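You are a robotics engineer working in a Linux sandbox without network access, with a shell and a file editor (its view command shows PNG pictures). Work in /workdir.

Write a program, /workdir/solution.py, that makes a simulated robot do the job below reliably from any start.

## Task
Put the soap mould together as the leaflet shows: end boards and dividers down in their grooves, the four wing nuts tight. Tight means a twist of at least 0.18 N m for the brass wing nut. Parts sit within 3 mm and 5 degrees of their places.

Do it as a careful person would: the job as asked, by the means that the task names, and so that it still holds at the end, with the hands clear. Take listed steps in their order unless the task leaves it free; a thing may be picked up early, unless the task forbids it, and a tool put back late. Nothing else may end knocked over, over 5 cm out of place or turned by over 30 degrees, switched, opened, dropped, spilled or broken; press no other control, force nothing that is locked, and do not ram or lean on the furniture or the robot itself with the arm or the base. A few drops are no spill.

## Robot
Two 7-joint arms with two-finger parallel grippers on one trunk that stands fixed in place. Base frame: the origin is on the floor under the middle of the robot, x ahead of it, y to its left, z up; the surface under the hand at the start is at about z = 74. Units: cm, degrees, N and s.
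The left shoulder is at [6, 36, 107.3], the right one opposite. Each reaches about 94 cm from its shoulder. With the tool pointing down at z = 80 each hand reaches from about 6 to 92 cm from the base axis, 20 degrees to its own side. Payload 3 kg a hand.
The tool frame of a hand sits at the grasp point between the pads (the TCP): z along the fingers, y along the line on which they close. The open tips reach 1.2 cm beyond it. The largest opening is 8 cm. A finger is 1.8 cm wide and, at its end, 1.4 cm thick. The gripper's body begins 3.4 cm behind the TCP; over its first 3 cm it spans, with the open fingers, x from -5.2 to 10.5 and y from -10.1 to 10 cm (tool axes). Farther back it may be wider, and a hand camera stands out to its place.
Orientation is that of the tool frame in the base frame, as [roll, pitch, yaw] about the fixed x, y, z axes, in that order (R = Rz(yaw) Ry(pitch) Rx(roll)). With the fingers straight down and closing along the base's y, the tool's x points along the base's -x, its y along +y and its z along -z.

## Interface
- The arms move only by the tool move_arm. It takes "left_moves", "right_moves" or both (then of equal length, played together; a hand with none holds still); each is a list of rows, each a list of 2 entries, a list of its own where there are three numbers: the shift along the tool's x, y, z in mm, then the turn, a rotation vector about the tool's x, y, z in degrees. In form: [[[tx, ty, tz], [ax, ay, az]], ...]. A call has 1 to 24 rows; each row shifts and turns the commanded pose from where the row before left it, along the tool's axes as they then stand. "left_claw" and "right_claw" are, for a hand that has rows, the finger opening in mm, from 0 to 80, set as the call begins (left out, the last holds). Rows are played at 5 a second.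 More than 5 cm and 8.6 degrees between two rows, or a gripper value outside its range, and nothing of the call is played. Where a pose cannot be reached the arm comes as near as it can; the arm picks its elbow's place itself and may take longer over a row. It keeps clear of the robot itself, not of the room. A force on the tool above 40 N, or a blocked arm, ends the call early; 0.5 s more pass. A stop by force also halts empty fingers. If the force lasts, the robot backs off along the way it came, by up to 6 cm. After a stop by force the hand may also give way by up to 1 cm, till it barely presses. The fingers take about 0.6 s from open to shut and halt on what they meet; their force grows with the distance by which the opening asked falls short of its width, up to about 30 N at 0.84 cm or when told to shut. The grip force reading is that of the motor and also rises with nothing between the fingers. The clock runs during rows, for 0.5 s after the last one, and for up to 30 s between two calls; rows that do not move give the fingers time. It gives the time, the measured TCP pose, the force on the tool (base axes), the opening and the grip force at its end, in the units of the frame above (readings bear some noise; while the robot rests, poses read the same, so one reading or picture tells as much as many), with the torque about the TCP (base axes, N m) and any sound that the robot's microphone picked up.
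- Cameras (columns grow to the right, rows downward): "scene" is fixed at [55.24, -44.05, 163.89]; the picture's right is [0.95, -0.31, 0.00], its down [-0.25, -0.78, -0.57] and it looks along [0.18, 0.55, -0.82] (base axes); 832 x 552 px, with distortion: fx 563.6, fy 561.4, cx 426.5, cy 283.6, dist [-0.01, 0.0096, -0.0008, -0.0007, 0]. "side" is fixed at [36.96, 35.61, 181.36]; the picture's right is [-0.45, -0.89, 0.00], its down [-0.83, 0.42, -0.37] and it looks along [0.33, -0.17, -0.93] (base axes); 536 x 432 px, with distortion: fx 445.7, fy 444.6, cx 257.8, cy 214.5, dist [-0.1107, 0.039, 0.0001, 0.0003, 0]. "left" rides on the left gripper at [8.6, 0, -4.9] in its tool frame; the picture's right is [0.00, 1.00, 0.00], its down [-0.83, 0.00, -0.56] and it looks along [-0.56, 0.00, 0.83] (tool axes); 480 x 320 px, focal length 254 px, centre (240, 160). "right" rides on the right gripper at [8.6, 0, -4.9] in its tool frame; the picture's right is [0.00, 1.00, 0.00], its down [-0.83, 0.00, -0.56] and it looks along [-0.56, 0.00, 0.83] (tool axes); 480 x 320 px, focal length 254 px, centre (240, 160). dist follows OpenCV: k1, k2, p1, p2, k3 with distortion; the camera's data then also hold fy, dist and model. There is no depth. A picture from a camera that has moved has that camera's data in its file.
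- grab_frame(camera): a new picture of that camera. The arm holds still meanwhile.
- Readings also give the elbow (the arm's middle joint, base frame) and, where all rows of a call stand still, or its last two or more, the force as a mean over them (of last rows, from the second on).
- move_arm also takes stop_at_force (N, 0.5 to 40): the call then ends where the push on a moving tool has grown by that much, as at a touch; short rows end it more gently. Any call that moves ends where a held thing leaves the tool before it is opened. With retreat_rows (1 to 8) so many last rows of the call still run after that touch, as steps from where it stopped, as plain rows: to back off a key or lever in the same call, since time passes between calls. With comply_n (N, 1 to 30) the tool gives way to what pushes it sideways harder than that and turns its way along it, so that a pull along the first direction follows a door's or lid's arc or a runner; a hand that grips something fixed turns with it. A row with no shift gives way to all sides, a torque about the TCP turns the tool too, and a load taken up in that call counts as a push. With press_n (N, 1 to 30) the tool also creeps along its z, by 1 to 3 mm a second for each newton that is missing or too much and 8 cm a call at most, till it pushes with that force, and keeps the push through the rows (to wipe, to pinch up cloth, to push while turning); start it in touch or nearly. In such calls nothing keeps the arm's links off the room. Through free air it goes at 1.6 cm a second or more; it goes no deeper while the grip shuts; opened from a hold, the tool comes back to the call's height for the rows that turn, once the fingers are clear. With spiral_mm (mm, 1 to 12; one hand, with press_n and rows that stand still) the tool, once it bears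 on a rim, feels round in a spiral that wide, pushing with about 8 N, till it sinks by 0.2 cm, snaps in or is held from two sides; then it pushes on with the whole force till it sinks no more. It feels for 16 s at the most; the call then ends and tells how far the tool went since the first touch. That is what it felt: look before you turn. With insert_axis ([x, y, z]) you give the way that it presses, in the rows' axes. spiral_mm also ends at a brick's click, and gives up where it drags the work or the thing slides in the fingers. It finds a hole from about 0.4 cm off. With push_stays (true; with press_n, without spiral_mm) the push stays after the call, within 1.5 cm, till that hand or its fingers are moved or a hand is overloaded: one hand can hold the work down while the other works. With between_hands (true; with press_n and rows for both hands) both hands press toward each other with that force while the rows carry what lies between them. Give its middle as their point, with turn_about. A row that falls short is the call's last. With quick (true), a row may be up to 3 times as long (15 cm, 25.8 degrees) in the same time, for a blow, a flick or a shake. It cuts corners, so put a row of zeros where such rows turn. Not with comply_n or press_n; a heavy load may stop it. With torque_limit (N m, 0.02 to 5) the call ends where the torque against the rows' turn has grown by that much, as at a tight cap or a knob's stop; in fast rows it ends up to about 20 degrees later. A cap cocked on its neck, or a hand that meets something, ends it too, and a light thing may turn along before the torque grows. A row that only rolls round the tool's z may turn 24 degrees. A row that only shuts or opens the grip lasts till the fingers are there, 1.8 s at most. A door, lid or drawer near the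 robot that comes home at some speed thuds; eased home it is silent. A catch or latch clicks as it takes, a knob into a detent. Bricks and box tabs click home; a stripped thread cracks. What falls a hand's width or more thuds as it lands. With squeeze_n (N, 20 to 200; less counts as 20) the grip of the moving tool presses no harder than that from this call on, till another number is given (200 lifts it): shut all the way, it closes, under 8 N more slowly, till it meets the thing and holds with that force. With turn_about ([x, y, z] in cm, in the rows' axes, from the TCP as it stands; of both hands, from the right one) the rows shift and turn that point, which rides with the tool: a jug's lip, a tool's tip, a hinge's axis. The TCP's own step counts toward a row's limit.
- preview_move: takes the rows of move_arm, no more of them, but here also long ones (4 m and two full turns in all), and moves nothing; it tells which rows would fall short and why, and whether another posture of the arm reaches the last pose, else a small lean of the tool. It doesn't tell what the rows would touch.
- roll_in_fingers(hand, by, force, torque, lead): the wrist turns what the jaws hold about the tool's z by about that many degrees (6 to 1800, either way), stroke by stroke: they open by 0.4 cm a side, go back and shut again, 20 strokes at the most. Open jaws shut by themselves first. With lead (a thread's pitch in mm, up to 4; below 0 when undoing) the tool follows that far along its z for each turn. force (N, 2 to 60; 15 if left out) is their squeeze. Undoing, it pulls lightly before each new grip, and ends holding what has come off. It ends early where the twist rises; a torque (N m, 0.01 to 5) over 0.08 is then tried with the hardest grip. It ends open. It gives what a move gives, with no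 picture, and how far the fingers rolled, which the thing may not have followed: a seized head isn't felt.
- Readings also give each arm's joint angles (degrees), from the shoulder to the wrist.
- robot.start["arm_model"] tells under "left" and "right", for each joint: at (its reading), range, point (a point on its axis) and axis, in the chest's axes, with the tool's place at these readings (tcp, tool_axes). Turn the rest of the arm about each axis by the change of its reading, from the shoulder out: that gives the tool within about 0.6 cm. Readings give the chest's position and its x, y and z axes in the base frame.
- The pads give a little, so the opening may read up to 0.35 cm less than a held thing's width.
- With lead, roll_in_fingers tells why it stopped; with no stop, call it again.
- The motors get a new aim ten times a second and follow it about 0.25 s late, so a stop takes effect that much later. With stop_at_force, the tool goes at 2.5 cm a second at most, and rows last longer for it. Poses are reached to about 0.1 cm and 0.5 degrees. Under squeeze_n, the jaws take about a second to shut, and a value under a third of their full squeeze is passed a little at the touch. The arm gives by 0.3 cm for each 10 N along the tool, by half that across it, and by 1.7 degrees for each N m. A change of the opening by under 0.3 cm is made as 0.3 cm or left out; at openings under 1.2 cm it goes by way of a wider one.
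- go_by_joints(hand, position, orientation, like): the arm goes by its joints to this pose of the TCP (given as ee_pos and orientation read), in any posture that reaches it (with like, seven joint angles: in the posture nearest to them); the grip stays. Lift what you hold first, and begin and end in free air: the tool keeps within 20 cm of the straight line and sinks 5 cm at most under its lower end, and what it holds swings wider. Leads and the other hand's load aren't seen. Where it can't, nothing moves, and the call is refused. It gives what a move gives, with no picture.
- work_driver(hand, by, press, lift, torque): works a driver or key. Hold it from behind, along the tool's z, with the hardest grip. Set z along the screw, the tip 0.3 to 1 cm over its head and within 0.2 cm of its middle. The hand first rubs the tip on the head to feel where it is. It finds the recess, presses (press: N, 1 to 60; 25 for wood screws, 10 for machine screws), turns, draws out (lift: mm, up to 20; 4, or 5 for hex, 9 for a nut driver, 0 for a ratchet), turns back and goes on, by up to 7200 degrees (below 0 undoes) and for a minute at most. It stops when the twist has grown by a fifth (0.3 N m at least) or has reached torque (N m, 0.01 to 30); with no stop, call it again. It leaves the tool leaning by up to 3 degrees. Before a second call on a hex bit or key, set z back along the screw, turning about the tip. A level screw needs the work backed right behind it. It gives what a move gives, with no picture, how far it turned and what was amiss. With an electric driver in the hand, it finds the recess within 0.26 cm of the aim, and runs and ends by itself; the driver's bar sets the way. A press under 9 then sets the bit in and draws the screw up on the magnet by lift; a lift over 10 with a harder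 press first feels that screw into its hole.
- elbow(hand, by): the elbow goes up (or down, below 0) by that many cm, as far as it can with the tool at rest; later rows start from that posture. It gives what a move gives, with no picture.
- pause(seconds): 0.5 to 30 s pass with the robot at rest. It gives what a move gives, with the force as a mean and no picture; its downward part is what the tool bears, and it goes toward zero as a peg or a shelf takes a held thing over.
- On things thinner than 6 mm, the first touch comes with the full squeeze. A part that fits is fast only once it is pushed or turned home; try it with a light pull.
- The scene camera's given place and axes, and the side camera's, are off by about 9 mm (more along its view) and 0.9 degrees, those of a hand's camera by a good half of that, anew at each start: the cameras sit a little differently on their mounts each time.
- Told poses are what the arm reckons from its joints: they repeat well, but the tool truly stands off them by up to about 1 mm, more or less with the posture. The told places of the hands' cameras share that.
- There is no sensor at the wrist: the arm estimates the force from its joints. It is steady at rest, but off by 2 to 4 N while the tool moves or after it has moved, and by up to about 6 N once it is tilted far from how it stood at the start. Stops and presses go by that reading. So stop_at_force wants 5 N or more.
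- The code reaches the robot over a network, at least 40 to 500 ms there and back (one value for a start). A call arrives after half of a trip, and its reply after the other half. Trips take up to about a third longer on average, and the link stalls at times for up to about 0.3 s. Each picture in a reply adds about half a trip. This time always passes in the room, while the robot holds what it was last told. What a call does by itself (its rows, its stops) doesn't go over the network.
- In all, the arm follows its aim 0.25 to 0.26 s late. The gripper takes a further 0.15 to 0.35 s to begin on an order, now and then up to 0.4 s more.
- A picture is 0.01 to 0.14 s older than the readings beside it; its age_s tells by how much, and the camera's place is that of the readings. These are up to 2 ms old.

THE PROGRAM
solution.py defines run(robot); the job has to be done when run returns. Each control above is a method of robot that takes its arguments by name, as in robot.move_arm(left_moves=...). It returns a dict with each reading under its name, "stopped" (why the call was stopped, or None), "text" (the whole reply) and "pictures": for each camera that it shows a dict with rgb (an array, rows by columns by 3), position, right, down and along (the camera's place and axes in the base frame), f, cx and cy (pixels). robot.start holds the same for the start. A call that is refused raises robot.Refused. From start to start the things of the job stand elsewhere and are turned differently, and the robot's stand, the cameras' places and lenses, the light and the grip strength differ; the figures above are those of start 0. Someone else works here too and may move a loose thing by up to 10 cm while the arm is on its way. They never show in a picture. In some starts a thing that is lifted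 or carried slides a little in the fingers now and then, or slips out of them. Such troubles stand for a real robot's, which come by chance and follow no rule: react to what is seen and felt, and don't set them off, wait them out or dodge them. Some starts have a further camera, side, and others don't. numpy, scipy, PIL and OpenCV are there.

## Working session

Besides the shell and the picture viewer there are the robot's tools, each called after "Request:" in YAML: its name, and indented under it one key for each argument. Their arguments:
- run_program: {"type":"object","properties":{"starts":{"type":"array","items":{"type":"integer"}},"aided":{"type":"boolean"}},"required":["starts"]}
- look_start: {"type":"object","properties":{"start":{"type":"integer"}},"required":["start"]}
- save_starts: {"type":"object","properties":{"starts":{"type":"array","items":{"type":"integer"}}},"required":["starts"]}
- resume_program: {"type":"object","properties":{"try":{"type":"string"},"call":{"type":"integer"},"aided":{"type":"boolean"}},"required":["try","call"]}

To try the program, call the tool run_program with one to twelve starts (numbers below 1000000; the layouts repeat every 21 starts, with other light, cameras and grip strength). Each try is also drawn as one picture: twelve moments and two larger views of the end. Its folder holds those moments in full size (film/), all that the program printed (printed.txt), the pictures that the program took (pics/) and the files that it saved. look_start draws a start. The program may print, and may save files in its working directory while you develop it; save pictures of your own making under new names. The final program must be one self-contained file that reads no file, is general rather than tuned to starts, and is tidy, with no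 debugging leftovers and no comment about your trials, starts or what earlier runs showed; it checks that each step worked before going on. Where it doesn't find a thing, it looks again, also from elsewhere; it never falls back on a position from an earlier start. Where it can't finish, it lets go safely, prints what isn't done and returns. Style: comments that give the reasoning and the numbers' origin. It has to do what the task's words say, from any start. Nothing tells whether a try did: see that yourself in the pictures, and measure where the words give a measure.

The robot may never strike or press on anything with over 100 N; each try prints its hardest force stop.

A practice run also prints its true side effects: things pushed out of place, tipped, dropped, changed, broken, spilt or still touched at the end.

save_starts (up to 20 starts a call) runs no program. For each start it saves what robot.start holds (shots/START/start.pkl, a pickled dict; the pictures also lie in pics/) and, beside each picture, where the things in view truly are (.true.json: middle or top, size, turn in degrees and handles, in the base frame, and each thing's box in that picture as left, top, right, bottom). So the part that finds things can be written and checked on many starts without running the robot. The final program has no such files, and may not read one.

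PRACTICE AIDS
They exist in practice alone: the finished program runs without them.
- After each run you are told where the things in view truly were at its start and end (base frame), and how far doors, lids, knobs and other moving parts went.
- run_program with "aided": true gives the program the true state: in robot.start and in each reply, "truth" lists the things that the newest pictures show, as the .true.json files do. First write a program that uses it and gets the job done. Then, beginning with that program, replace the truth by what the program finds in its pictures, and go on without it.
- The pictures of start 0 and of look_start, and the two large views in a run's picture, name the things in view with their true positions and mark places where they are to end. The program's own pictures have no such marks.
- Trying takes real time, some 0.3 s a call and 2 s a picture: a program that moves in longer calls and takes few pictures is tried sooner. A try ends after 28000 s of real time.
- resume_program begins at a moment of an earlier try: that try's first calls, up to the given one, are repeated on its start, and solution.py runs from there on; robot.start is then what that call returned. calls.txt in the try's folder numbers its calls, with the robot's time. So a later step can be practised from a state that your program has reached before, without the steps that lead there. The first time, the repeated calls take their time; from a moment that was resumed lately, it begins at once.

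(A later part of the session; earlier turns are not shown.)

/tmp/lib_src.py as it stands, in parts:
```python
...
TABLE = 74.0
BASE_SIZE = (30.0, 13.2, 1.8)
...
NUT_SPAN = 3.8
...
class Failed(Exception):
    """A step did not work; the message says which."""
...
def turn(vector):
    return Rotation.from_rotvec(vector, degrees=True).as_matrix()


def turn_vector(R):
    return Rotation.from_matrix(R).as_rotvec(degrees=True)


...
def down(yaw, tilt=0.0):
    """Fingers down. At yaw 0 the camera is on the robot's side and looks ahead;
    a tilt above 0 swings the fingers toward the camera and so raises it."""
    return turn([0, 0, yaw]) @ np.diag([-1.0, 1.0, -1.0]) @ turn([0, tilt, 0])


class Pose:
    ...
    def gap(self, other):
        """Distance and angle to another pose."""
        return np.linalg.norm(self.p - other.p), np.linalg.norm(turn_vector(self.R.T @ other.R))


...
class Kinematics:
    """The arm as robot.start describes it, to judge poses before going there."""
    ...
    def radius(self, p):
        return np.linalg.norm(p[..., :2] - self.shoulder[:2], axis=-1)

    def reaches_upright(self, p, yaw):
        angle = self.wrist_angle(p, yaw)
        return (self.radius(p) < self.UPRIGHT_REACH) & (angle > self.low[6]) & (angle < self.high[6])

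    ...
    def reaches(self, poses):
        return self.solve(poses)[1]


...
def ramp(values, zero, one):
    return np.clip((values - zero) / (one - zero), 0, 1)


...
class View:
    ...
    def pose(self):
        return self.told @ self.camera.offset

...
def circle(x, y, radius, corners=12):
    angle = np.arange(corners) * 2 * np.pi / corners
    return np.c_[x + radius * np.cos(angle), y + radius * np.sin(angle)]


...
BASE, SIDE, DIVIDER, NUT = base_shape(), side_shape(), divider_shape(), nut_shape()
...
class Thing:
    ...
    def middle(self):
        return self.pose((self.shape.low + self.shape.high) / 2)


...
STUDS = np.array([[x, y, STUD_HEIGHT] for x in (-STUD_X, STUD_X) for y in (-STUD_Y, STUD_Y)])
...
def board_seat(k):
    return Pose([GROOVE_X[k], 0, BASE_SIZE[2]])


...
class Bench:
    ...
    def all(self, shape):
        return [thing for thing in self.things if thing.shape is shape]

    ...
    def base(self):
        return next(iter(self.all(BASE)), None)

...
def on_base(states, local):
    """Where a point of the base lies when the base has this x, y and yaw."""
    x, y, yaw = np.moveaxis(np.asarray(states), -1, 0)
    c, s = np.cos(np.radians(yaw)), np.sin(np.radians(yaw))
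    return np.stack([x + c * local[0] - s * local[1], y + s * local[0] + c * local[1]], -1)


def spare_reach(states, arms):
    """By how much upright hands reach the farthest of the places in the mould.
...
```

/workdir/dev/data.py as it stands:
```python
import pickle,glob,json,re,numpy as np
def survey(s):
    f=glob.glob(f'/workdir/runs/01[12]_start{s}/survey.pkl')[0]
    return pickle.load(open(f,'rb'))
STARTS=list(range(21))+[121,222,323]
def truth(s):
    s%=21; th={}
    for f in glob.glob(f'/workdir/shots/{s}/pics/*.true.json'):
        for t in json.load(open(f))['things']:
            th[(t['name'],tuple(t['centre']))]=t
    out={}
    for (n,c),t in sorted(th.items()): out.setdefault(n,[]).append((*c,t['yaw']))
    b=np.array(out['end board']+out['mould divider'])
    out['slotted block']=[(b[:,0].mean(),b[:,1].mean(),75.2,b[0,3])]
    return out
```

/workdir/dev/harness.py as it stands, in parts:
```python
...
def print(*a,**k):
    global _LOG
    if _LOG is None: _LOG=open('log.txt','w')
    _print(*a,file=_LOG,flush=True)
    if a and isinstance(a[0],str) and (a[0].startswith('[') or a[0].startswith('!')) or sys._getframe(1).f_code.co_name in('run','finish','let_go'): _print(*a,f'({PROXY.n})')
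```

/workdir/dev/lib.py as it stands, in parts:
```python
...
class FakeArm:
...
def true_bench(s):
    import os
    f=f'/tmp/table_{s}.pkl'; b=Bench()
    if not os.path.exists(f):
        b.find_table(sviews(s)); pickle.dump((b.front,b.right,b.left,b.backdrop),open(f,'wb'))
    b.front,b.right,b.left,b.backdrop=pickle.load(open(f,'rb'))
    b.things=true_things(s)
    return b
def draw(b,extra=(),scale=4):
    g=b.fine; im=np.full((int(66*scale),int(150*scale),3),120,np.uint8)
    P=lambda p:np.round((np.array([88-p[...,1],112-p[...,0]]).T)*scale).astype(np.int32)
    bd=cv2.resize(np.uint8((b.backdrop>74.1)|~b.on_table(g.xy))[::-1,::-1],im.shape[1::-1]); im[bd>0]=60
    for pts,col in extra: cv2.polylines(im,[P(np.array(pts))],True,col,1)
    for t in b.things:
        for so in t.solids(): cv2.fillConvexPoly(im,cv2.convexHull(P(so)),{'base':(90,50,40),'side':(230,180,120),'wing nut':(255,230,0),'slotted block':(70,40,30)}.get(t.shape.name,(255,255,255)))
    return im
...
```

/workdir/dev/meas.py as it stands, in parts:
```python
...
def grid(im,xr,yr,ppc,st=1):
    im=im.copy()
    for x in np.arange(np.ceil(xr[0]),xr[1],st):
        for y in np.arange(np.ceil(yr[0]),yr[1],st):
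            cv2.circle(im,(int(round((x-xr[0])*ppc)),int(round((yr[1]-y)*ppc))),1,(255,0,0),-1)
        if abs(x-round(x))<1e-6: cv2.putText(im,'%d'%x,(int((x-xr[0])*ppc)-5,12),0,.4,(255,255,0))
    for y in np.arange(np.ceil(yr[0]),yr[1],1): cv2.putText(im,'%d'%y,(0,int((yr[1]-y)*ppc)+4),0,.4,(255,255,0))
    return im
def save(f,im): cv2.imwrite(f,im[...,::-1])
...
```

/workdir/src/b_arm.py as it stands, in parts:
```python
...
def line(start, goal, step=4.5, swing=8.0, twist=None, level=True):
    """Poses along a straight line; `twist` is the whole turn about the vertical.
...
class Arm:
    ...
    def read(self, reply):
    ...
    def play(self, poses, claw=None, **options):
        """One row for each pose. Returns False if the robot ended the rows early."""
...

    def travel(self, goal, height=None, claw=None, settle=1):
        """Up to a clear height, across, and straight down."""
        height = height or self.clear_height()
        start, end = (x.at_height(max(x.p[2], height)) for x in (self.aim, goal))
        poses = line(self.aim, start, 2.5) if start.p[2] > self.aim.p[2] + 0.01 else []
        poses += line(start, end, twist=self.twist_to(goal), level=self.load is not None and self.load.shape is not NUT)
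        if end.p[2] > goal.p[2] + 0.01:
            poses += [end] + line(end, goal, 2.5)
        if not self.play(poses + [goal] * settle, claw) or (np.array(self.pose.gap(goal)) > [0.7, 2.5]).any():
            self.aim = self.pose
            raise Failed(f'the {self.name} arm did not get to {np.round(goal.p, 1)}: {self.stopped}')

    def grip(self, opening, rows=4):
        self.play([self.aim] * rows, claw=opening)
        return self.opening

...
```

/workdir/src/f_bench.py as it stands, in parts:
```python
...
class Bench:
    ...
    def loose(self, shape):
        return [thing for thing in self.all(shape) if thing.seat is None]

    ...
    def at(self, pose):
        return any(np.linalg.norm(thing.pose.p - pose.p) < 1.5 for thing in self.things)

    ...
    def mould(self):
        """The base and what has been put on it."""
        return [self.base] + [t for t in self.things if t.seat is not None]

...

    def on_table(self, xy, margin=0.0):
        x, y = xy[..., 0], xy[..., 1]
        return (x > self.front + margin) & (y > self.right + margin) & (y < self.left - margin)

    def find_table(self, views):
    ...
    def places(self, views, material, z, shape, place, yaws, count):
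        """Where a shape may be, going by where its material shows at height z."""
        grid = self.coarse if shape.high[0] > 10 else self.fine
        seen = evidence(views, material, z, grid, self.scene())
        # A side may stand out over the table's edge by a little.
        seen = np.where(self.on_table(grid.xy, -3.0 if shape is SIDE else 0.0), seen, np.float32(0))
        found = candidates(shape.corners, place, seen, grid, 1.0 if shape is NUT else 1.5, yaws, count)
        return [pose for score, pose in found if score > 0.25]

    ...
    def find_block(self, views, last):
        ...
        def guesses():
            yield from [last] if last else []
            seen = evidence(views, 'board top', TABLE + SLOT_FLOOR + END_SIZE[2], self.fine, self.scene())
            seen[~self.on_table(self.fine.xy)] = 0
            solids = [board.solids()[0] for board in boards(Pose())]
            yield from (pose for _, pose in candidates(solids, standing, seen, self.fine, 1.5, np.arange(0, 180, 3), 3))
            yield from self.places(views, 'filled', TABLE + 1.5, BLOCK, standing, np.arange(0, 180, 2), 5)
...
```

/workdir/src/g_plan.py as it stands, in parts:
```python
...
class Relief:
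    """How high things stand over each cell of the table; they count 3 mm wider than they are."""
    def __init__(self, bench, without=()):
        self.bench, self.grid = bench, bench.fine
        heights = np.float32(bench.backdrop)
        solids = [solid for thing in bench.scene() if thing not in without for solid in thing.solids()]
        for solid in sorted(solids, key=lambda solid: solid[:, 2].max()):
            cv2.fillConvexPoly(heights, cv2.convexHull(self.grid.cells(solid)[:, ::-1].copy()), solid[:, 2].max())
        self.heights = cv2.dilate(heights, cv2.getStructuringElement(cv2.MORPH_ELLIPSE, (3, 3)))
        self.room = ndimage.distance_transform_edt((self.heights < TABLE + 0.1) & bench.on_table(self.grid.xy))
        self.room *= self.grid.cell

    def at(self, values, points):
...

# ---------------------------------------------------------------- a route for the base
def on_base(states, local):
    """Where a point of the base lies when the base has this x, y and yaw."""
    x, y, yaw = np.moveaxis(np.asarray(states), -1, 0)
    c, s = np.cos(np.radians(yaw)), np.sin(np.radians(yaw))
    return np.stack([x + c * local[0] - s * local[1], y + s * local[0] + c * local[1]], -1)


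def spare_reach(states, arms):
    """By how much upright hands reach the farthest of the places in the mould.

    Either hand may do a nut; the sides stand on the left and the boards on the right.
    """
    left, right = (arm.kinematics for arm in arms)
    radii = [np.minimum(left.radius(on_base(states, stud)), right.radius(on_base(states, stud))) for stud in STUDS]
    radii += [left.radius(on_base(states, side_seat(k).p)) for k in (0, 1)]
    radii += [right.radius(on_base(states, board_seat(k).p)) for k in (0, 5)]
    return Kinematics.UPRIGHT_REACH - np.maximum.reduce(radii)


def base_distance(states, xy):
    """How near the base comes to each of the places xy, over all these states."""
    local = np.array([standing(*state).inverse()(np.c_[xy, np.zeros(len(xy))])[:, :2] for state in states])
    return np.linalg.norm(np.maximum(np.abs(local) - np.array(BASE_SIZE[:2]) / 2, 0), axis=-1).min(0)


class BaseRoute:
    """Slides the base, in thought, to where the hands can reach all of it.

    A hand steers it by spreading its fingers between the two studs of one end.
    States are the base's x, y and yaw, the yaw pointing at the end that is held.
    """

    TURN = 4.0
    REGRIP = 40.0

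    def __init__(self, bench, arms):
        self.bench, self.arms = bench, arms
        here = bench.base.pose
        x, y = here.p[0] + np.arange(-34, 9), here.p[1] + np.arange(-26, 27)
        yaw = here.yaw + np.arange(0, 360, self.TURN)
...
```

View /workdir/start0/pics/000_scene.png

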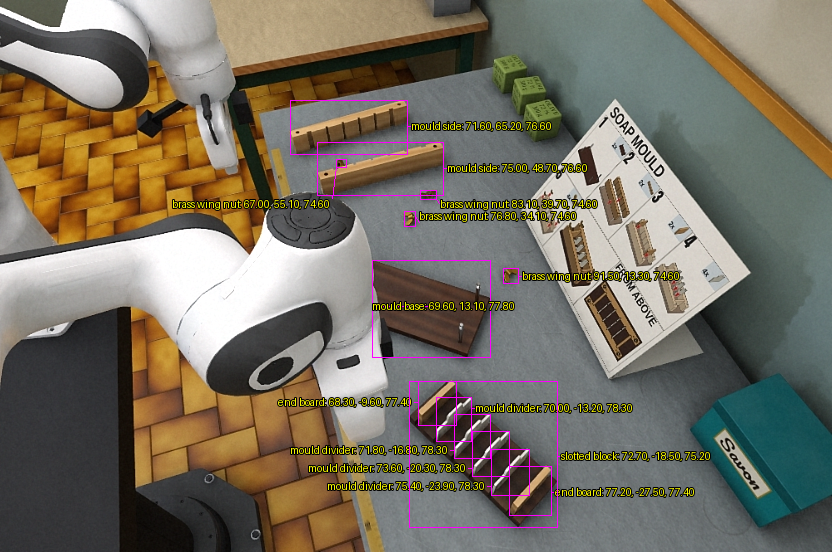

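```bash
cd /workdir && ls dev runs | head -100; cat dev/lib.py | head -80; cat dev/py dev/lg; df -h /workdir | tail -1
```

```text
dev:
build.sh
cal0.py
cal1.py
cal_start0.pkl
cals.pkl
cals_sift.pkl
data.py
e1.py
e2.py
e3.py
e4.py
e5.py
e6.py
e7.py
harness.py
kin0.py
lg
lib.py
meas.py
mini.py
py
s1.py
sheet.py
t_base.py
t_cal.py
t_col.py
t_det.py
t_dim.py
t_fing.py
t_fit.py
t_lay.py
t_leaf.py
t_nutc.py
t_ortho.py
t_route.py
x1.py
x2.py
x3.py
x4.py

runs:
003_start0
004_start0
005_start0
006_start0
007_start0
008_start0
009_start0
010_start0
011_start1
011_start10
011_start11
011_start12
011_start2
011_start3
011_start4
011_start5
011_start6
011_start7
011_start8
011_start9
012_start0
012_start121
012_start13
012_start14
012_start15
012_start16
012_start17
012_start18
012_start19
012_start20
012_start222
012_start323
013_start20
014_start20
015_start20
016_start20
017_start20
018_start20
019_start20
020_start20
021_start20
022_start20
023_start20
024_start20
025_start20
026_start20
027_start20
028_start20
029_start1
029_start20
030_start1
031_start0
031_start2
031_start3
031_start4
import glob,sys,time,pickle
sys.path.insert(0,'/workdir/dev')
_src=''.join(open(f).read() for f in sorted(glob.glob('/workdir/src/*.py')))
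open('/tmp/lib_src.py','w').write(_src)
exec(compile(_src,'/tmp/lib_src.py','exec'))
from data import *
np.set_printoptions(precision=3,suppress=True,linewidth=160)
from PIL import Image
cals=pickle.load(open('/workdir/dev/cals.pkl','rb'))
def cam(s,h):
    c=Camera(); p,R,w=cals[s,h]; c.offset=Pose(p,R); c.white=w; c.seated=True; return c
def sviews(s):
    d=survey(s); out=[]
    for h in('left','right'):
        c=cam(s,h); out+=[View(p,c,o) for p,o in d[h]]
    return out
def true_things(s):
    T=truth(s); o=[]
    x,y,z,a=T['mould base'][0]; o.append(Thing(BASE,Pose.flat(x,y,TABLE,a)))
    for x,y,z,a in T['mould side']: o.append(Thing(SIDE,Pose.flat(x,y,TABLE,a)))
    x,y,z,a=T['slotted block'][0]; o.append(Thing(BLOCK,Pose.flat(x,y,TABLE,a)))
    for x,y,z,a in T['end board']: o.append(Thing(END,Pose.flat(x,y,TABLE+.8,a)))
    for x,y,z,a in T['mould divider']: o.append(Thing(DIVIDER,Pose.flat(x,y,TABLE+.8,a)))
    for x,y,z,a in T['brass wing nut']: o.append(Thing(NUT,lying_nut(x,y,a)))
    return o
class FakeArm:
    def __init__(s,name):
        d=survey(0)['start']; s.name=name; s.load=None
        s.kinematics=Kinematics(d['arm_model'][name],Pose(d['chest position'],np.array(d['chest axes']).T))
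def true_bench(s):
    import os
    f=f'/tmp/table_{s}.pkl'; b=Bench()
    if not os.path.exists(f):
        b.find_table(sviews(s)); pickle.dump((b.front,b.right,b.left,b.backdrop),open(f,'wb'))
    b.front,b.right,b.left,b.backdrop=pickle.load(open(f,'rb'))
    b.things=true_things(s)
    return b
def draw(b,extra=(),scale=4):
    g=b.fine; im=np.full((int(66*scale),int(150*scale),3),120,np.uint8)
    P=lambda p:np.round((np.array([88-p[...,1],112-p[...,0]]).T)*scale).astype(np.int32)
    bd=cv2.resize(np.uint8((b.backdrop>74.1)|~b.on_table(g.xy))[::-1,::-1],im.shape[1::-1]); im[bd>0]=60
    for pts,col in extra: cv2.polylines(im,[P(np.array(pts))],True,col,1)
    for t in b.things:
        for so in t.solids(): cv2.fillConvexPoly(im,cv2.convexHull(P(so)),{'base':(90,50,40),'side':(230,180,120),'wing nut':(255,230,0),'slotted block':(70,40,30)}.get(t.shape.name,(255,255,255)))
    return im
SHAPES=dict(BASE=BASE,SIDE=SIDE,END=END,DIVIDER=DIVIDER,NUT=NUT,BLOCK=BLOCK)
class Un(pickle.Unpickler):
    def persistent_load(s,i):
        if i=='robot': return None
        if i.startswith('class:'): return globals()[i[6:]]
        if i.startswith('grid:'): return Grid(float(i[5:]))
        return SHAPES[i]
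def load(f): return Un(open(f,'rb')).load()
def replay(run,n,k=0):
    things,v,scene,freedom,reaches=load(f'/workdir/runs/{run}/v_{n:04d}_{k}.pkl')
    v.rgb=cv2.imread(f'/workdir/runs/{run}/v_{n:04d}.png')[...,::-1].copy()
    return things,v,scene,freedom,reaches
def overlay(v,things,scene,z=3,reach=0.2):
    im=cv2.resize(v.rgb,None,fx=z,fy=z,interpolation=cv2.INTER_CUBIC)
    for th in things:
        i,o,g=edge_offsets(v,th,[x for x in scene if x not in things]+things,reach)
        for p,oo in zip(v.project(th.seen_from(v)(th.shape.points[i])),o):
            cv2.circle(im,tuple(np.round((p+.5)*z-.5).astype(int)),1,(0,255,0) if abs(oo)<1.5 else (255,0,255),-1)
    return im
def pstr(p): return f'{p.p} r{turn_vector(p.R if p.R[2,2]>-0.3 else p.R@np.diag([-1.,1,-1]))}'
#!/bin/bash
# dev/py : run stdin with lib loaded
cd /workdir; { echo "import sys; sys.path.insert(0,'/workdir/dev'); from lib import *"; cat; } > /tmp/_t$$.py; python3 /tmp/_t$$.py "$@"
#!/bin/bash
# lg run from to : log lines between call numbers
awk -v a=$2 -v b=$3 '{ if ($1 ~ /^[0-9]+$/) n=$1; else if ($1=="==") n=$3; if (n>=a && n<=b) print }' /workdir/runs/$1/log.txt | grep -v "travel<survey\|^  add \|^  brass" | sed 's/ q\[[^]]*\]//; s/  */ /g; s/\[ /[/g; s/ \]/]/g; s/stopped in row/row/; s/travel</t</; s/move</m</' | cut -c1-${4:-170}
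/dev/vda        252G  3.7G   78G   5% /
```

```bash
cd /workdir && dev/py <<'E'
arms=[FakeArm('left'),FakeArm('right')]
ims=[]
for s in range(21):
    b=true_bench(s); p=b.base.pose
    st=[*p.p[:2],p.yaw]
    rs=[[round(float(a.kinematics.radius(p(k))),0) for a in arms] for k in STUDS]
    print(s,np.round(st,1),'front',round(b.front,1),'spare',round(float(spare_reach(st,arms)),1),[min(r) for r in rs])
    ex=[(np.c_[circle(*a.kinematics.shoulder[:2],78.3,90),np.zeros(90)],(0,200,0)) for a in arms]
    im=draw(b,ex,3); cv2.putText(im,str(s),(5,20),0,0.7,(255,255,255),2); ims.append(im)
Image.fromarray(np.vstack([np.hstack(ims[i:i+3]) for i in range(0,21,3)])).save('/tmp/lay.png')
E
```

```text
0 [ 69.6  13.1 -40. ] front 51.4 spare -4.9 [54.0, 58.0, 78.0, 81.0]
1 [62.2  2.6 96. ] front 51.4 spare 4.6 [68.0, 59.0, 63.0, 54.0]
2 [68.7 16.4  9. ] front 51.2 spare -12.4 [57.0, 52.0, 79.0, 76.0]
3 [77.4 -6.5 27. ] front 56.4 spare -12.2 [65.0, 64.0, 90.0, 87.0]
4 [75.2  5.7 15. ] front 51.4 spare -12.4 [67.0, 63.0, 89.0, 83.0]
5 [78.8  3.8 17. ] front 56.4 spare -14.8 [70.0, 67.0, 92.0, 87.0]
6 [85.4  9.  -4. ] front 56.4 spare -21.7 [73.0, 70.0, 97.0, 95.0]
7 [73.   7.9 92. ] front 51.2 spare -7.6 [79.0, 70.0, 73.0, 64.0]
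8 [89.  12.7 94. ] front 51.4 spare -22.9 [96.0, 87.0, 87.0, 78.0]
9 [  81.7    8.3 -176. ] front 51.4 spare -18.8 [91.0, 94.0, 67.0, 71.0]
10 [ 76.8  13.6 -92. ] front 51.4 spare -14.7 [67.0, 77.0, 74.0, 83.0]
11 [ 75.   1. -90.] front 51.4 spare -5.4 [68.0, 77.0, 69.0, 78.0]
12 [  77.4    4.  -166. ] front 51.4 spare -13.5 [86.0, 91.0, 65.0, 68.0]
13 [ 73.   -4.9 174. ] front 51.4 spare -9.0 [87.0, 83.0, 65.0, 61.0]
14 [  76.7    3.2 -179. ] front 51.4 spare -12.2 [88.0, 91.0, 64.0, 67.0]
15 [ 73.8   2.2 -31. ] front 51.2 spare -10.4 [63.0, 64.0, 81.0, 89.0]
16 [76.2  2.7 10. ] front 51.4 spare -12.6 [67.0, 65.0, 91.0, 86.0]
17 [ 75.   -4.5 -90. ] front 51.4 spare -5.8 [70.0, 79.0, 67.0, 76.0]
18 [  70.5    8.5 -172. ] front 51.4 spare -9.4 [79.0, 84.0, 57.0, 63.0]
19 [ 63.1   6.2 -80. ] front 51.2 spare 2.1 [53.0, 62.0, 62.0, 71.0]
20 [73.9 -5.5  6. ] front 51.4 spare -9.4 [61.0, 64.0, 86.0, 88.0]
```

View /tmp/lay.png

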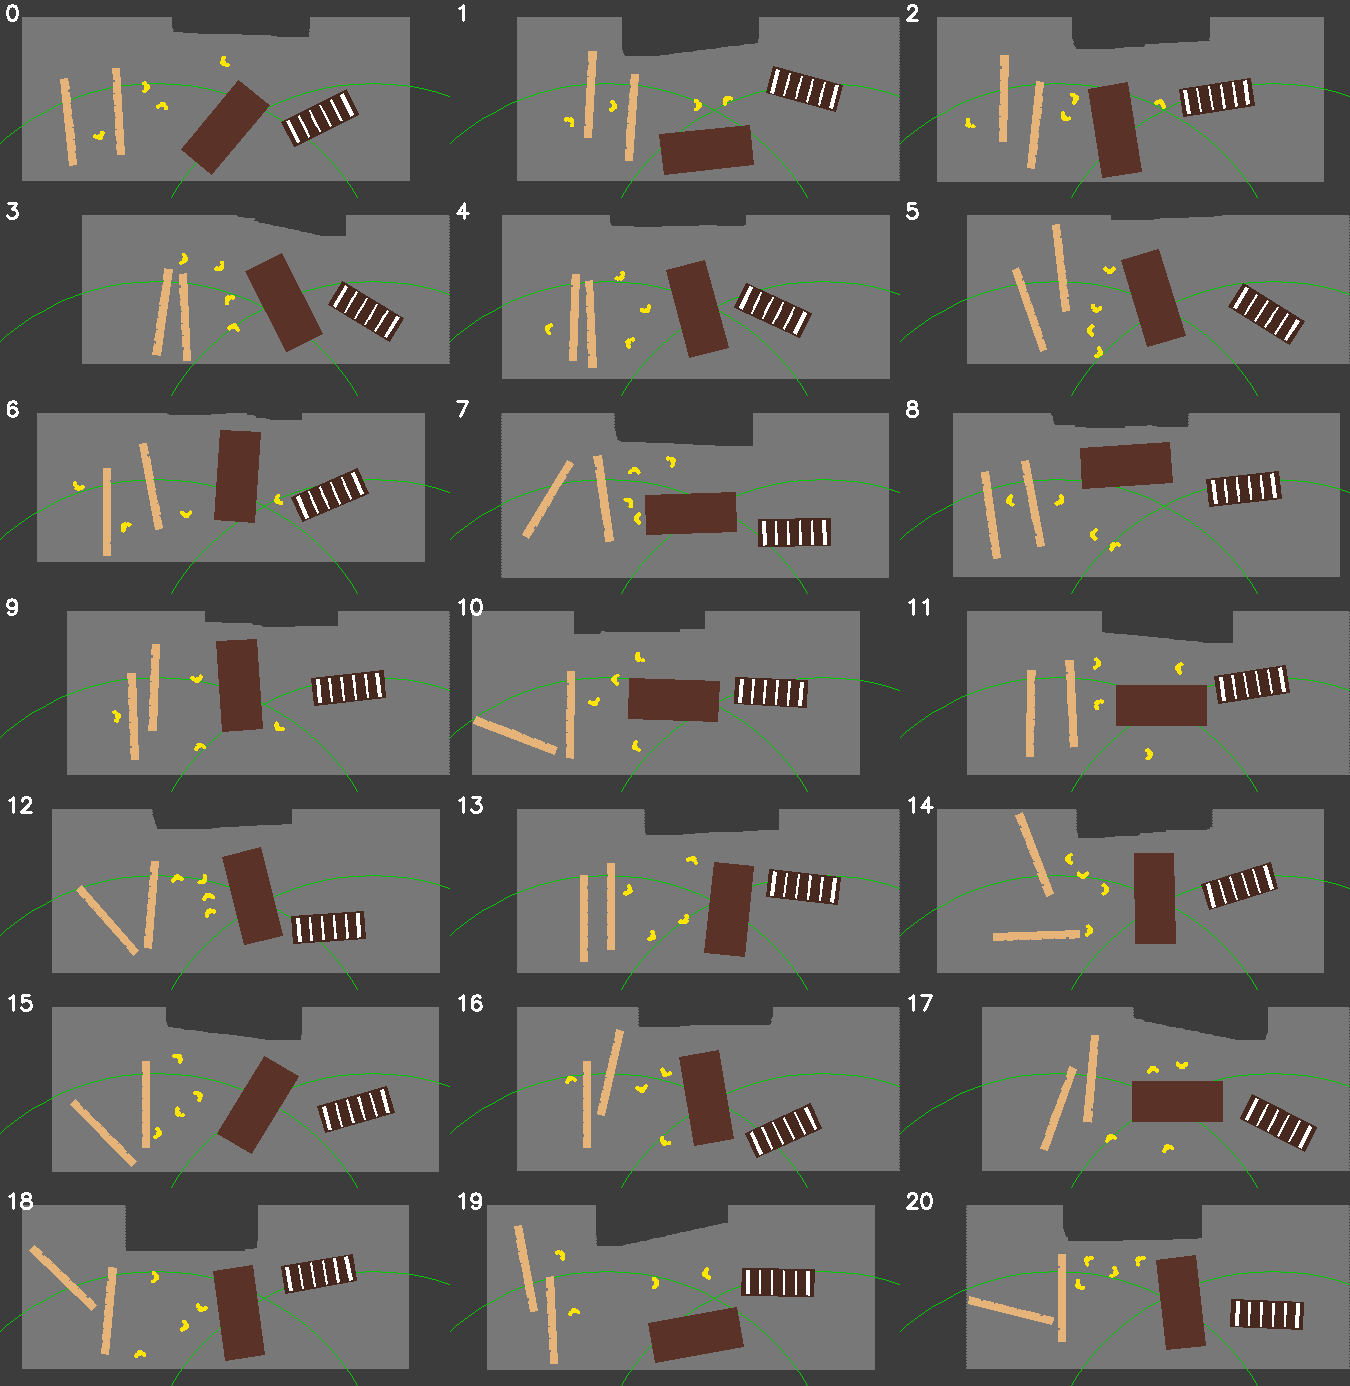

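```bash
cd /workdir && dev/py <<'E'
arms=[FakeArm('left'),FakeArm('right')]
L,R=(a.kinematics for a in arms)
for front in (51.4,56.4):
  for allow in (0,2.5):
    st=np.stack(np.meshgrid(np.arange(55,75,.5),np.arange(-10,25,.5),np.arange(40,141,2),indexing='ij'),-1)
    lo=np.min([on_base(st,[a*15,b*6.6])[...,0] for a in(-1,1) for b in(-1,1)],0)
    radii=[L.radius(on_base(st,s)) for s in STUDS]+[R.radius(on_base(st,board_seat(k).p))-allow for k in(0,5)]
    sp=78.3-np.max(radii,0)
    for m in (0.5,1.5,3):
        s=np.where(lo>front+m,sp,-9); i=np.unravel_index(s.argmax(),s.shape); print(front,allow,m,st[i],s[i].round(1),(s>0.5).sum())
# reach gain of a lean in the board's plane
for p in ([64,18,82],[64,20,82],[64,22,82],[64,24,82]):
    print(p,R.radius(np.array(p)).round(1),[int(R.reaches([Pose(p,down(0,t)),Pose(np.array(p)+[0,0,9],down(0,t))]).all()) for t in (0,5,10,15,20,25,30)])
E
grep -c . runs/031_start*/log.txt; grep -h "left the tool" runs/0{29,30,31}*/log.txt | cut -c1-220
```

```text
51.4 0 0.5 [59.  4. 90.] 5.2 1960
51.4 0 1.5 [60.  4. 90.] 4.4 1150
51.4 0 3 [61.5  4.  90. ] 3.3 413
51.4 2.5 0.5 [59.  6. 90.] 6.3 3819
51.4 2.5 1.5 [60.  6. 90.] 5.6 2497
51.4 2.5 3 [61.5  6.  90. ] 4.4 1148
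56.4 0 0.5 [64.  4. 90.] 1.2 17
56.4 0 1.5 [65.   4.5 90. ] 0.4 0
56.4 0 3 [66.5  4.5 90. ] -0.7 0
56.4 2.5 0.5 [64.  6. 90.] 2.4 156
56.4 2.5 1.5 [65.   6.5 90. ] 1.6 42
56.4 2.5 3 [66.5  6.5 90. ] 0.5 0
[64, 18, 82] 79.3 [0, 0, 0, 0, 0, 0, 0]
[64, 20, 82] 80.6 [0, 0, 0, 0, 0, 0, 0]
[64, 22, 82] 82.0 [0, 0, 0, 0, 0, 0, 0]
[64, 24, 82] 83.5 [0, 0, 0, 0, 0, 0, 0]
runs/031_start0/log.txt:973
runs/031_start2/log.txt:2849
runs/031_start3/log.txt:299
runs/031_start4/log.txt:1986
127 t209.5 r travel<over_mould n16 p[ 80.82 -35.74  88.2 ] e[ 18.03 -32.48  -1.35] F[-0.8  0.9  0.8] Tz0.05 o0.0 STOP stopped in row 4 (right hand): the held thing left the tool; the comma
Looking again: the right arm did not get to [62.8 -3.3 89.5]: stopped in row 4 (right hand): the held thing left the tool; the commanded pose is now the measured one.
469 t854.0 r travel<over_mould n16 p[70.21 -3.6  90.3 ] e[  8.51 -12.23   0.65] F[-0.5 -0.4  0.6] Tz-0.14 o0.0 STOP stopped in row 10 (right hand): the held thing left the tool; the comm
Looking again: the right arm did not get to [61.7  8.6 89.6]: stopped in row 10 (right hand): the held thing left the tool; the commanded pose is now the measured one.
182 t339.6 r travel<over_mould n27 p[ 69.8  -35.5   90.13] e[  2.13 -36.94   0.65] F[-0.5  0.   0.4] Tz-0.22 o0.0 STOP stopped in row 5 (right hand): the held thing left the tool; the comma
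Looking again: the right arm did not get to [67.7  1.4 89.5]: stopped in row 5 (right hand): the held thing left the tool; the commanded pose is now the measured one.
302 t429.1 l travel<put_down n26 p[76.51 34.18 83.23] e[ 2.28 15.9   5.92] F[-1.6  0.2 -1.8] Tz-0.16 o1.73 q[14,45,-14,90,14,45,-16] STOP stopped in row 4 (left hand): the held thing left the tool; the comman
Looking again: the left arm did not get to [74.2 18.3 77.3]: stopped in row 4 (left hand): the held thing left the tool; the commanded pose is now the measured one.
705 t1152.1 l travel<put_down n30 p[78.29 16.22 84.93] e[17.5   1.76  7.17] F[ 1.6 -0.5  0.7] Tz-0.13 o0.0 q[2,53,14,73,8,55,-102] STOP stopped in row 4 (left hand): the held thing left the tool; the comman
Looking again: the left arm did not get to [60.8 14.5 77.8]: stopped in row 4 (left hand): the held thing left the tool; the commanded pose is now the measured one.
1293 t2288.6 l travel<put_down n33 p[62.17 12.26 85.5 ] e[ 0.18 -0.78  7.91] F[ 1.8 -1.1 -1.8] Tz-0.29 o1.09 q[4,27,18,123,26,20,-69] STOP stopped in row 6 (left hand): the held thing left the tool; the comman
Looking again: the left arm did not get to [62.  13.  77.6]: stopped in row 6 (left hand): the held thing left the tool; the commanded pose is now the measured one.
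1408 t2496.8 l travel<put_down n30 p[61.76 14.15 85.38] e[ 1.82 -1.78  7.78] F[ 2.2 -1.3 -0.3] Tz-0.09 o0.0 q[-10,33,33,112,-23,47,-107] STOP stopped in row 18 (left hand): the held thing left the tool; the comma
Looking again: the left arm did not get to [59.9 15.9 77.6]: stopped in row 18 (left hand): the held thing left the tool; the commanded pose is now the measured one.
```

```bash
cd /workdir && cp -r src /tmp/src_ctx4 && python3 - <<'E'
import re
s=open('src/g_plan.py').read()
i=s.index('# ---------------------------------------------------------------- a route for the base')
s=s[:i]+'''# ---------------------------------------------------------------- a route for the base
def on_base(states, local):
    """Where a point of the base lies when the base has this x, y and yaw."""
    x, y, yaw = np.moveaxis(np.asarray(states), -1, 0)
    c, s = np.cos(np.radians(yaw)), np.sin(np.radians(yaw))
    return np.stack([x + c * local[0] - s * local[1], y + s * local[0] + c * local[1]], -1)


def base_distance(states, xy):
    """How far a place lies from the base in each of these states."""
    local = on_base(states * [0, 0, -1], np.moveaxis(xy[..., :2] - states[..., :2], -1, 0))
    return np.linalg.norm(np.maximum(np.abs(local) - np.array(BASE_SIZE[:2]) / 2, 0), axis=-1)


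def spare_reach(states, arm, points):
    """By how much a hand with its fingers straight down reaches all these points of the base."""
    return Kinematics.UPRIGHT_REACH - np.maximum.reduce([arm.kinematics.radius(on_base(states, p)) for p in points])


class BaseRoute:
    """Slides the base, in thought, to where the hands reach their work on it.

    A state is the base's x, y and yaw. A task is an arm and the points of the base that it has to reach.
    """

    TURN = 4.0

    def __init__(self, bench, arms):
        self.bench, self.arms = bench, arms
        self.here = np.append(bench.base.pose.p[:2], bench.base.pose.yaw)
        self.nuts = [nut.middle for nut in bench.loose(NUT)]
        self.relief = Relief(bench, bench.mould() + bench.loose(NUT))

    def gaps(self, states):
        """From the base's rim to the nearest big thing, to the table's edge and to the nearest nut."""
        half = np.array(BASE_SIZE[:2]) / 2
        rim = [half * [t, s] for s in (-1, 1) for t in np.linspace(-1, 1, 25)]
        rim += [half * [s, t] for s in (-1, 1) for t in np.linspace(-1, 1, 11)]
        room, edge, nuts = np.full((3,) + states.shape[:-1], 20.0)
        for point in rim:
            xy = on_base(states, point)
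            room, edge = np.minimum(room, self.relief.at(self.relief.room, xy)), np.minimum(edge, self.bench.inside(xy))
        for nut in self.nuts:
            nuts = np.minimum(nuts, base_distance(states, nut) - NUT_SPAN / 2)
        return room, edge, nuts

    @staticmethod
    def price(room, edge, nuts):
        """What a cm of the way costs: more through a narrow gap, or where a nut has to be put aside first."""
        return 1 + 8 * ramp(room, 2.5, 0.5) + 4 * ramp(nuts, 1.5, 0.3) + 100 * ramp(np.minimum(room, edge), 0.5, -0.5)

    def steered(self, tasks, grips):
        """The cheapest route with one of these firm grips, as (arm, grip, states); the first task counts most."""
        steps = np.arange(-34, 9), np.arange(-26, 27), np.arange(-120, 121, self.TURN)
        offsets = np.stack(np.meshgrid(*steps, indexing='ij'), -1)
        states, away = self.here + offsets, np.abs(offsets / [1, 1, self.TURN]).max(-1)
        room, edge, nuts = self.gaps(states)
        price = self.price(room, edge, nuts)
        # Reach to spare and room around the mould are worth a longer way.
        spares = [spare_reach(states, *task) for task in tasks]
        lack = 200 * np.maximum(1.2 - spares[0], 0) + sum(8 * np.maximum(2.5 - spare, 0) for spare in spares)
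        lack += 6 * np.maximum(4 - room, 0) + 3 * np.maximum(3 - edge, 0) + np.maximum(6 - nuts, 0) + 5 * price
        # From a tight spot the first steps may have to be tight too.
        free = (np.minimum(room, edge) > 0.5) | (away <= 4)
        routes = []
        for arm, grip in itertools.product(self.arms, grips):
            hand = on_base(states, grip.pose.p)
            usable = free & arm.kinematics.reaches_upright(hand, states[..., 2] + grip.pose.tool_yaw)
            if usable[away == 0]:
                cost, before = self.costs(usable, price, (away == 0)[usable].argmax())
                total = cost + lack[usable]
                nodes = [total.argmin()]
                while before[nodes[-1]] >= 0:
                    nodes.append(before[nodes[-1]])
                # The steps of the grid are smoothed out.
                path = ndimage.uniform_filter1d(np.pad(states[usable][nodes[::-1]], [(1, 1), (0, 0)], 'edge'), 3, axis=0)
                routes.append((total.min(), arm, grip, path))
        return min(routes, key=lambda route: route[0])[1:] if routes else None

    def costs(self, usable, price, start):
        """The cost of getting to each usable state, and the state before it."""
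        number = np.where(usable, usable.cumsum().reshape(usable.shape) - 1, -1)
        links = []
        for step in itertools.product((-1, 0, 1), repeat=3):
            others = ndimage.shift(number, step, order=0, cval=-1)
            both = usable & (others >= 0)
            # A turn counts as the way of a point 10 cm from the middle.
            length = np.linalg.norm(np.multiply(step, [1, 1, 10 * np.radians(self.TURN)]))
            links.append((number[both], others[both], length * price[both]))
        rows, columns, lengths = map(np.concatenate, zip(*links))
        return dijkstra(sparse.csr_matrix((lengths, (rows, columns))), indices=start, return_predecessors=True)

    def trailing(self, handle, shift):
        """The states that the base goes through when one point of it is dragged along a line.

        It turns like a trailer; its feet rub at about 13.5 cm from its middle.
        """
        path, step = [self.here], shift / 8
        for _ in range(8):
            lever = on_base(path[-1], handle) - path[-1][:2]
            angle = (lever[0] * step[1] - lever[1] * step[0]) / (13.5 ** 2 + lever @ lever)
            path.append(path[-1] + [*(step + angle * lever[::-1] * [1, -1]), np.degrees(angle)])
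        return np.array(path)

    def dragged(self, task):
        """Pulls of 6 cm by a stud, as (stud, states), those first that bring the task nearest."""
        pulls = [(stud, self.trailing(stud, shift)) for stud in STUDS for shift in circle(0, 0, 6.0)]
        paths = np.array([path for _, path in pulls])
        gain = spare_reach(paths[:, -1], *task) - spare_reach(self.here, *task)
        merit = gain - 0.3 * self.price(*self.gaps(paths[:, 1:])).mean(1)
        return [pulls[k] for k in np.argsort(-merit) if gain[k] > 0.5 and merit[k] > -3]
'''
s=s.replace('''        self.room = ndimage.distance_transform_edt((self.heights < TABLE + 0.1) & bench.on_table(self.grid.xy))
        self.room *= self.grid.cell
''','''        self.room = ndimage.distance_transform_edt(self.heights < TABLE + 0.1) * self.grid.cell
''').replace("self.bench, self.grid = bench, bench.fine","self.grid = bench.fine")
open('src/g_plan.py','w').write(s)

s=open('src/f_bench.py').read()
s=s.replace('''    def on_table(self, xy, margin=0.0):
        x, y = xy[..., 0], xy[..., 1]
        return (x > self.front + margin) & (y > self.right + margin) & (y < self.left - margin)
''','''    def inside(self, xy):
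        """How far a place lies inside the table's edges."""
        x, y = xy[..., 0], xy[..., 1]
        return np.minimum.reduce([x - self.front, y - self.right, self.left - y])
''')
s=s.replace("self.on_table(grid.xy, -3.0 if shape is SIDE else 0.0)","self.inside(grid.xy) > (-3.0 if shape is SIDE else 0.0)")
s=s.replace("seen[~self.on_table(self.fine.xy)] = 0","seen[self.inside(self.fine.xy) <= 0] = 0")
open('src/f_bench.py','w').write(s)

s=open('src/b_arm.py').read()
old=s[s.index("        if not self.play(poses + [goal] * settle, claw) or"):s.index("    def grip(self, opening")]
s=s.replace(old,'''        if not self.play(poses + [goal], claw) or (np.array(self.pose.gap(goal)) > [1.5, 3.0]).any():
            self.aim = self.pose
            raise Failed(f'the {self.name} arm did not get to {np.round(goal.p, 1)}: {self.stopped}')
        # After a stop `aim` is only as good as a reading, and a slight twist in it adds up over a long
        # way. In free air the tool stands within 1.2 mm of its true aim, which tells that error.
        shift, angles = self.pose.p - self.aim.p, turn_vector(self.pose.R @ self.aim.R.T)
        if np.linalg.norm(shift) > 0.12:
            self.aim = Pose(self.pose.p, turn(0.5 * angles) @ self.aim.R)

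''').replace("def travel(self, goal, height=None, claw=None, settle=1):","def travel(self, goal, height=None, claw=None):")
open('src/b_arm.py','w').write(s)
E
sed -i 's/~b.on_table(g.xy)/(b.inside(g.xy)<=0)/' dev/lib.py; grep -n "on_table" src/*.py dev/*.py; cat dev/t_route.py | head -40
```

```text
src/i_job.py:275:        xy = xy[(relief.at(relief.room, xy) > 5) & bench.on_table(xy, 7) & ((radii > 52) & (radii < 76)).any(0)]
from lib import *
arms=[FakeArm('left'),FakeArm('right')]; ims=[]
for s in range(21):
    b=true_bench(s); t0=time.time()
    r=BaseRoute(b,arms,[b.block]+b.sides+b.boards,b.nuts); out=r.plan(); ex=[]
    if out:
        (arm,flip,leg),st=out; print(s,arm.name,flip,len(leg),len(st),st[0],st[-1],round(time.time()-t0,1))
        R=rectangle(-15,15,-6.6,6.6)
        ex=[(standing(*x)(np.c_[R,np.zeros(4)]),(150,200,150)) for x in st[::3]]+[(standing(*st[-1])(np.c_[R,np.zeros(4)]),(255,0,0))]
    else: print(s,None)
    im=draw(b,ex,3); cv2.putText(im,str(s),(3,15),0,.5,(255,255,255)); ims.append(im)
ims+=[ims[0]*0]*3
Image.fromarray(np.vstack([np.hstack(ims[i:i+4]) for i in range(0,24,4)])).save('/tmp/s.png')
```

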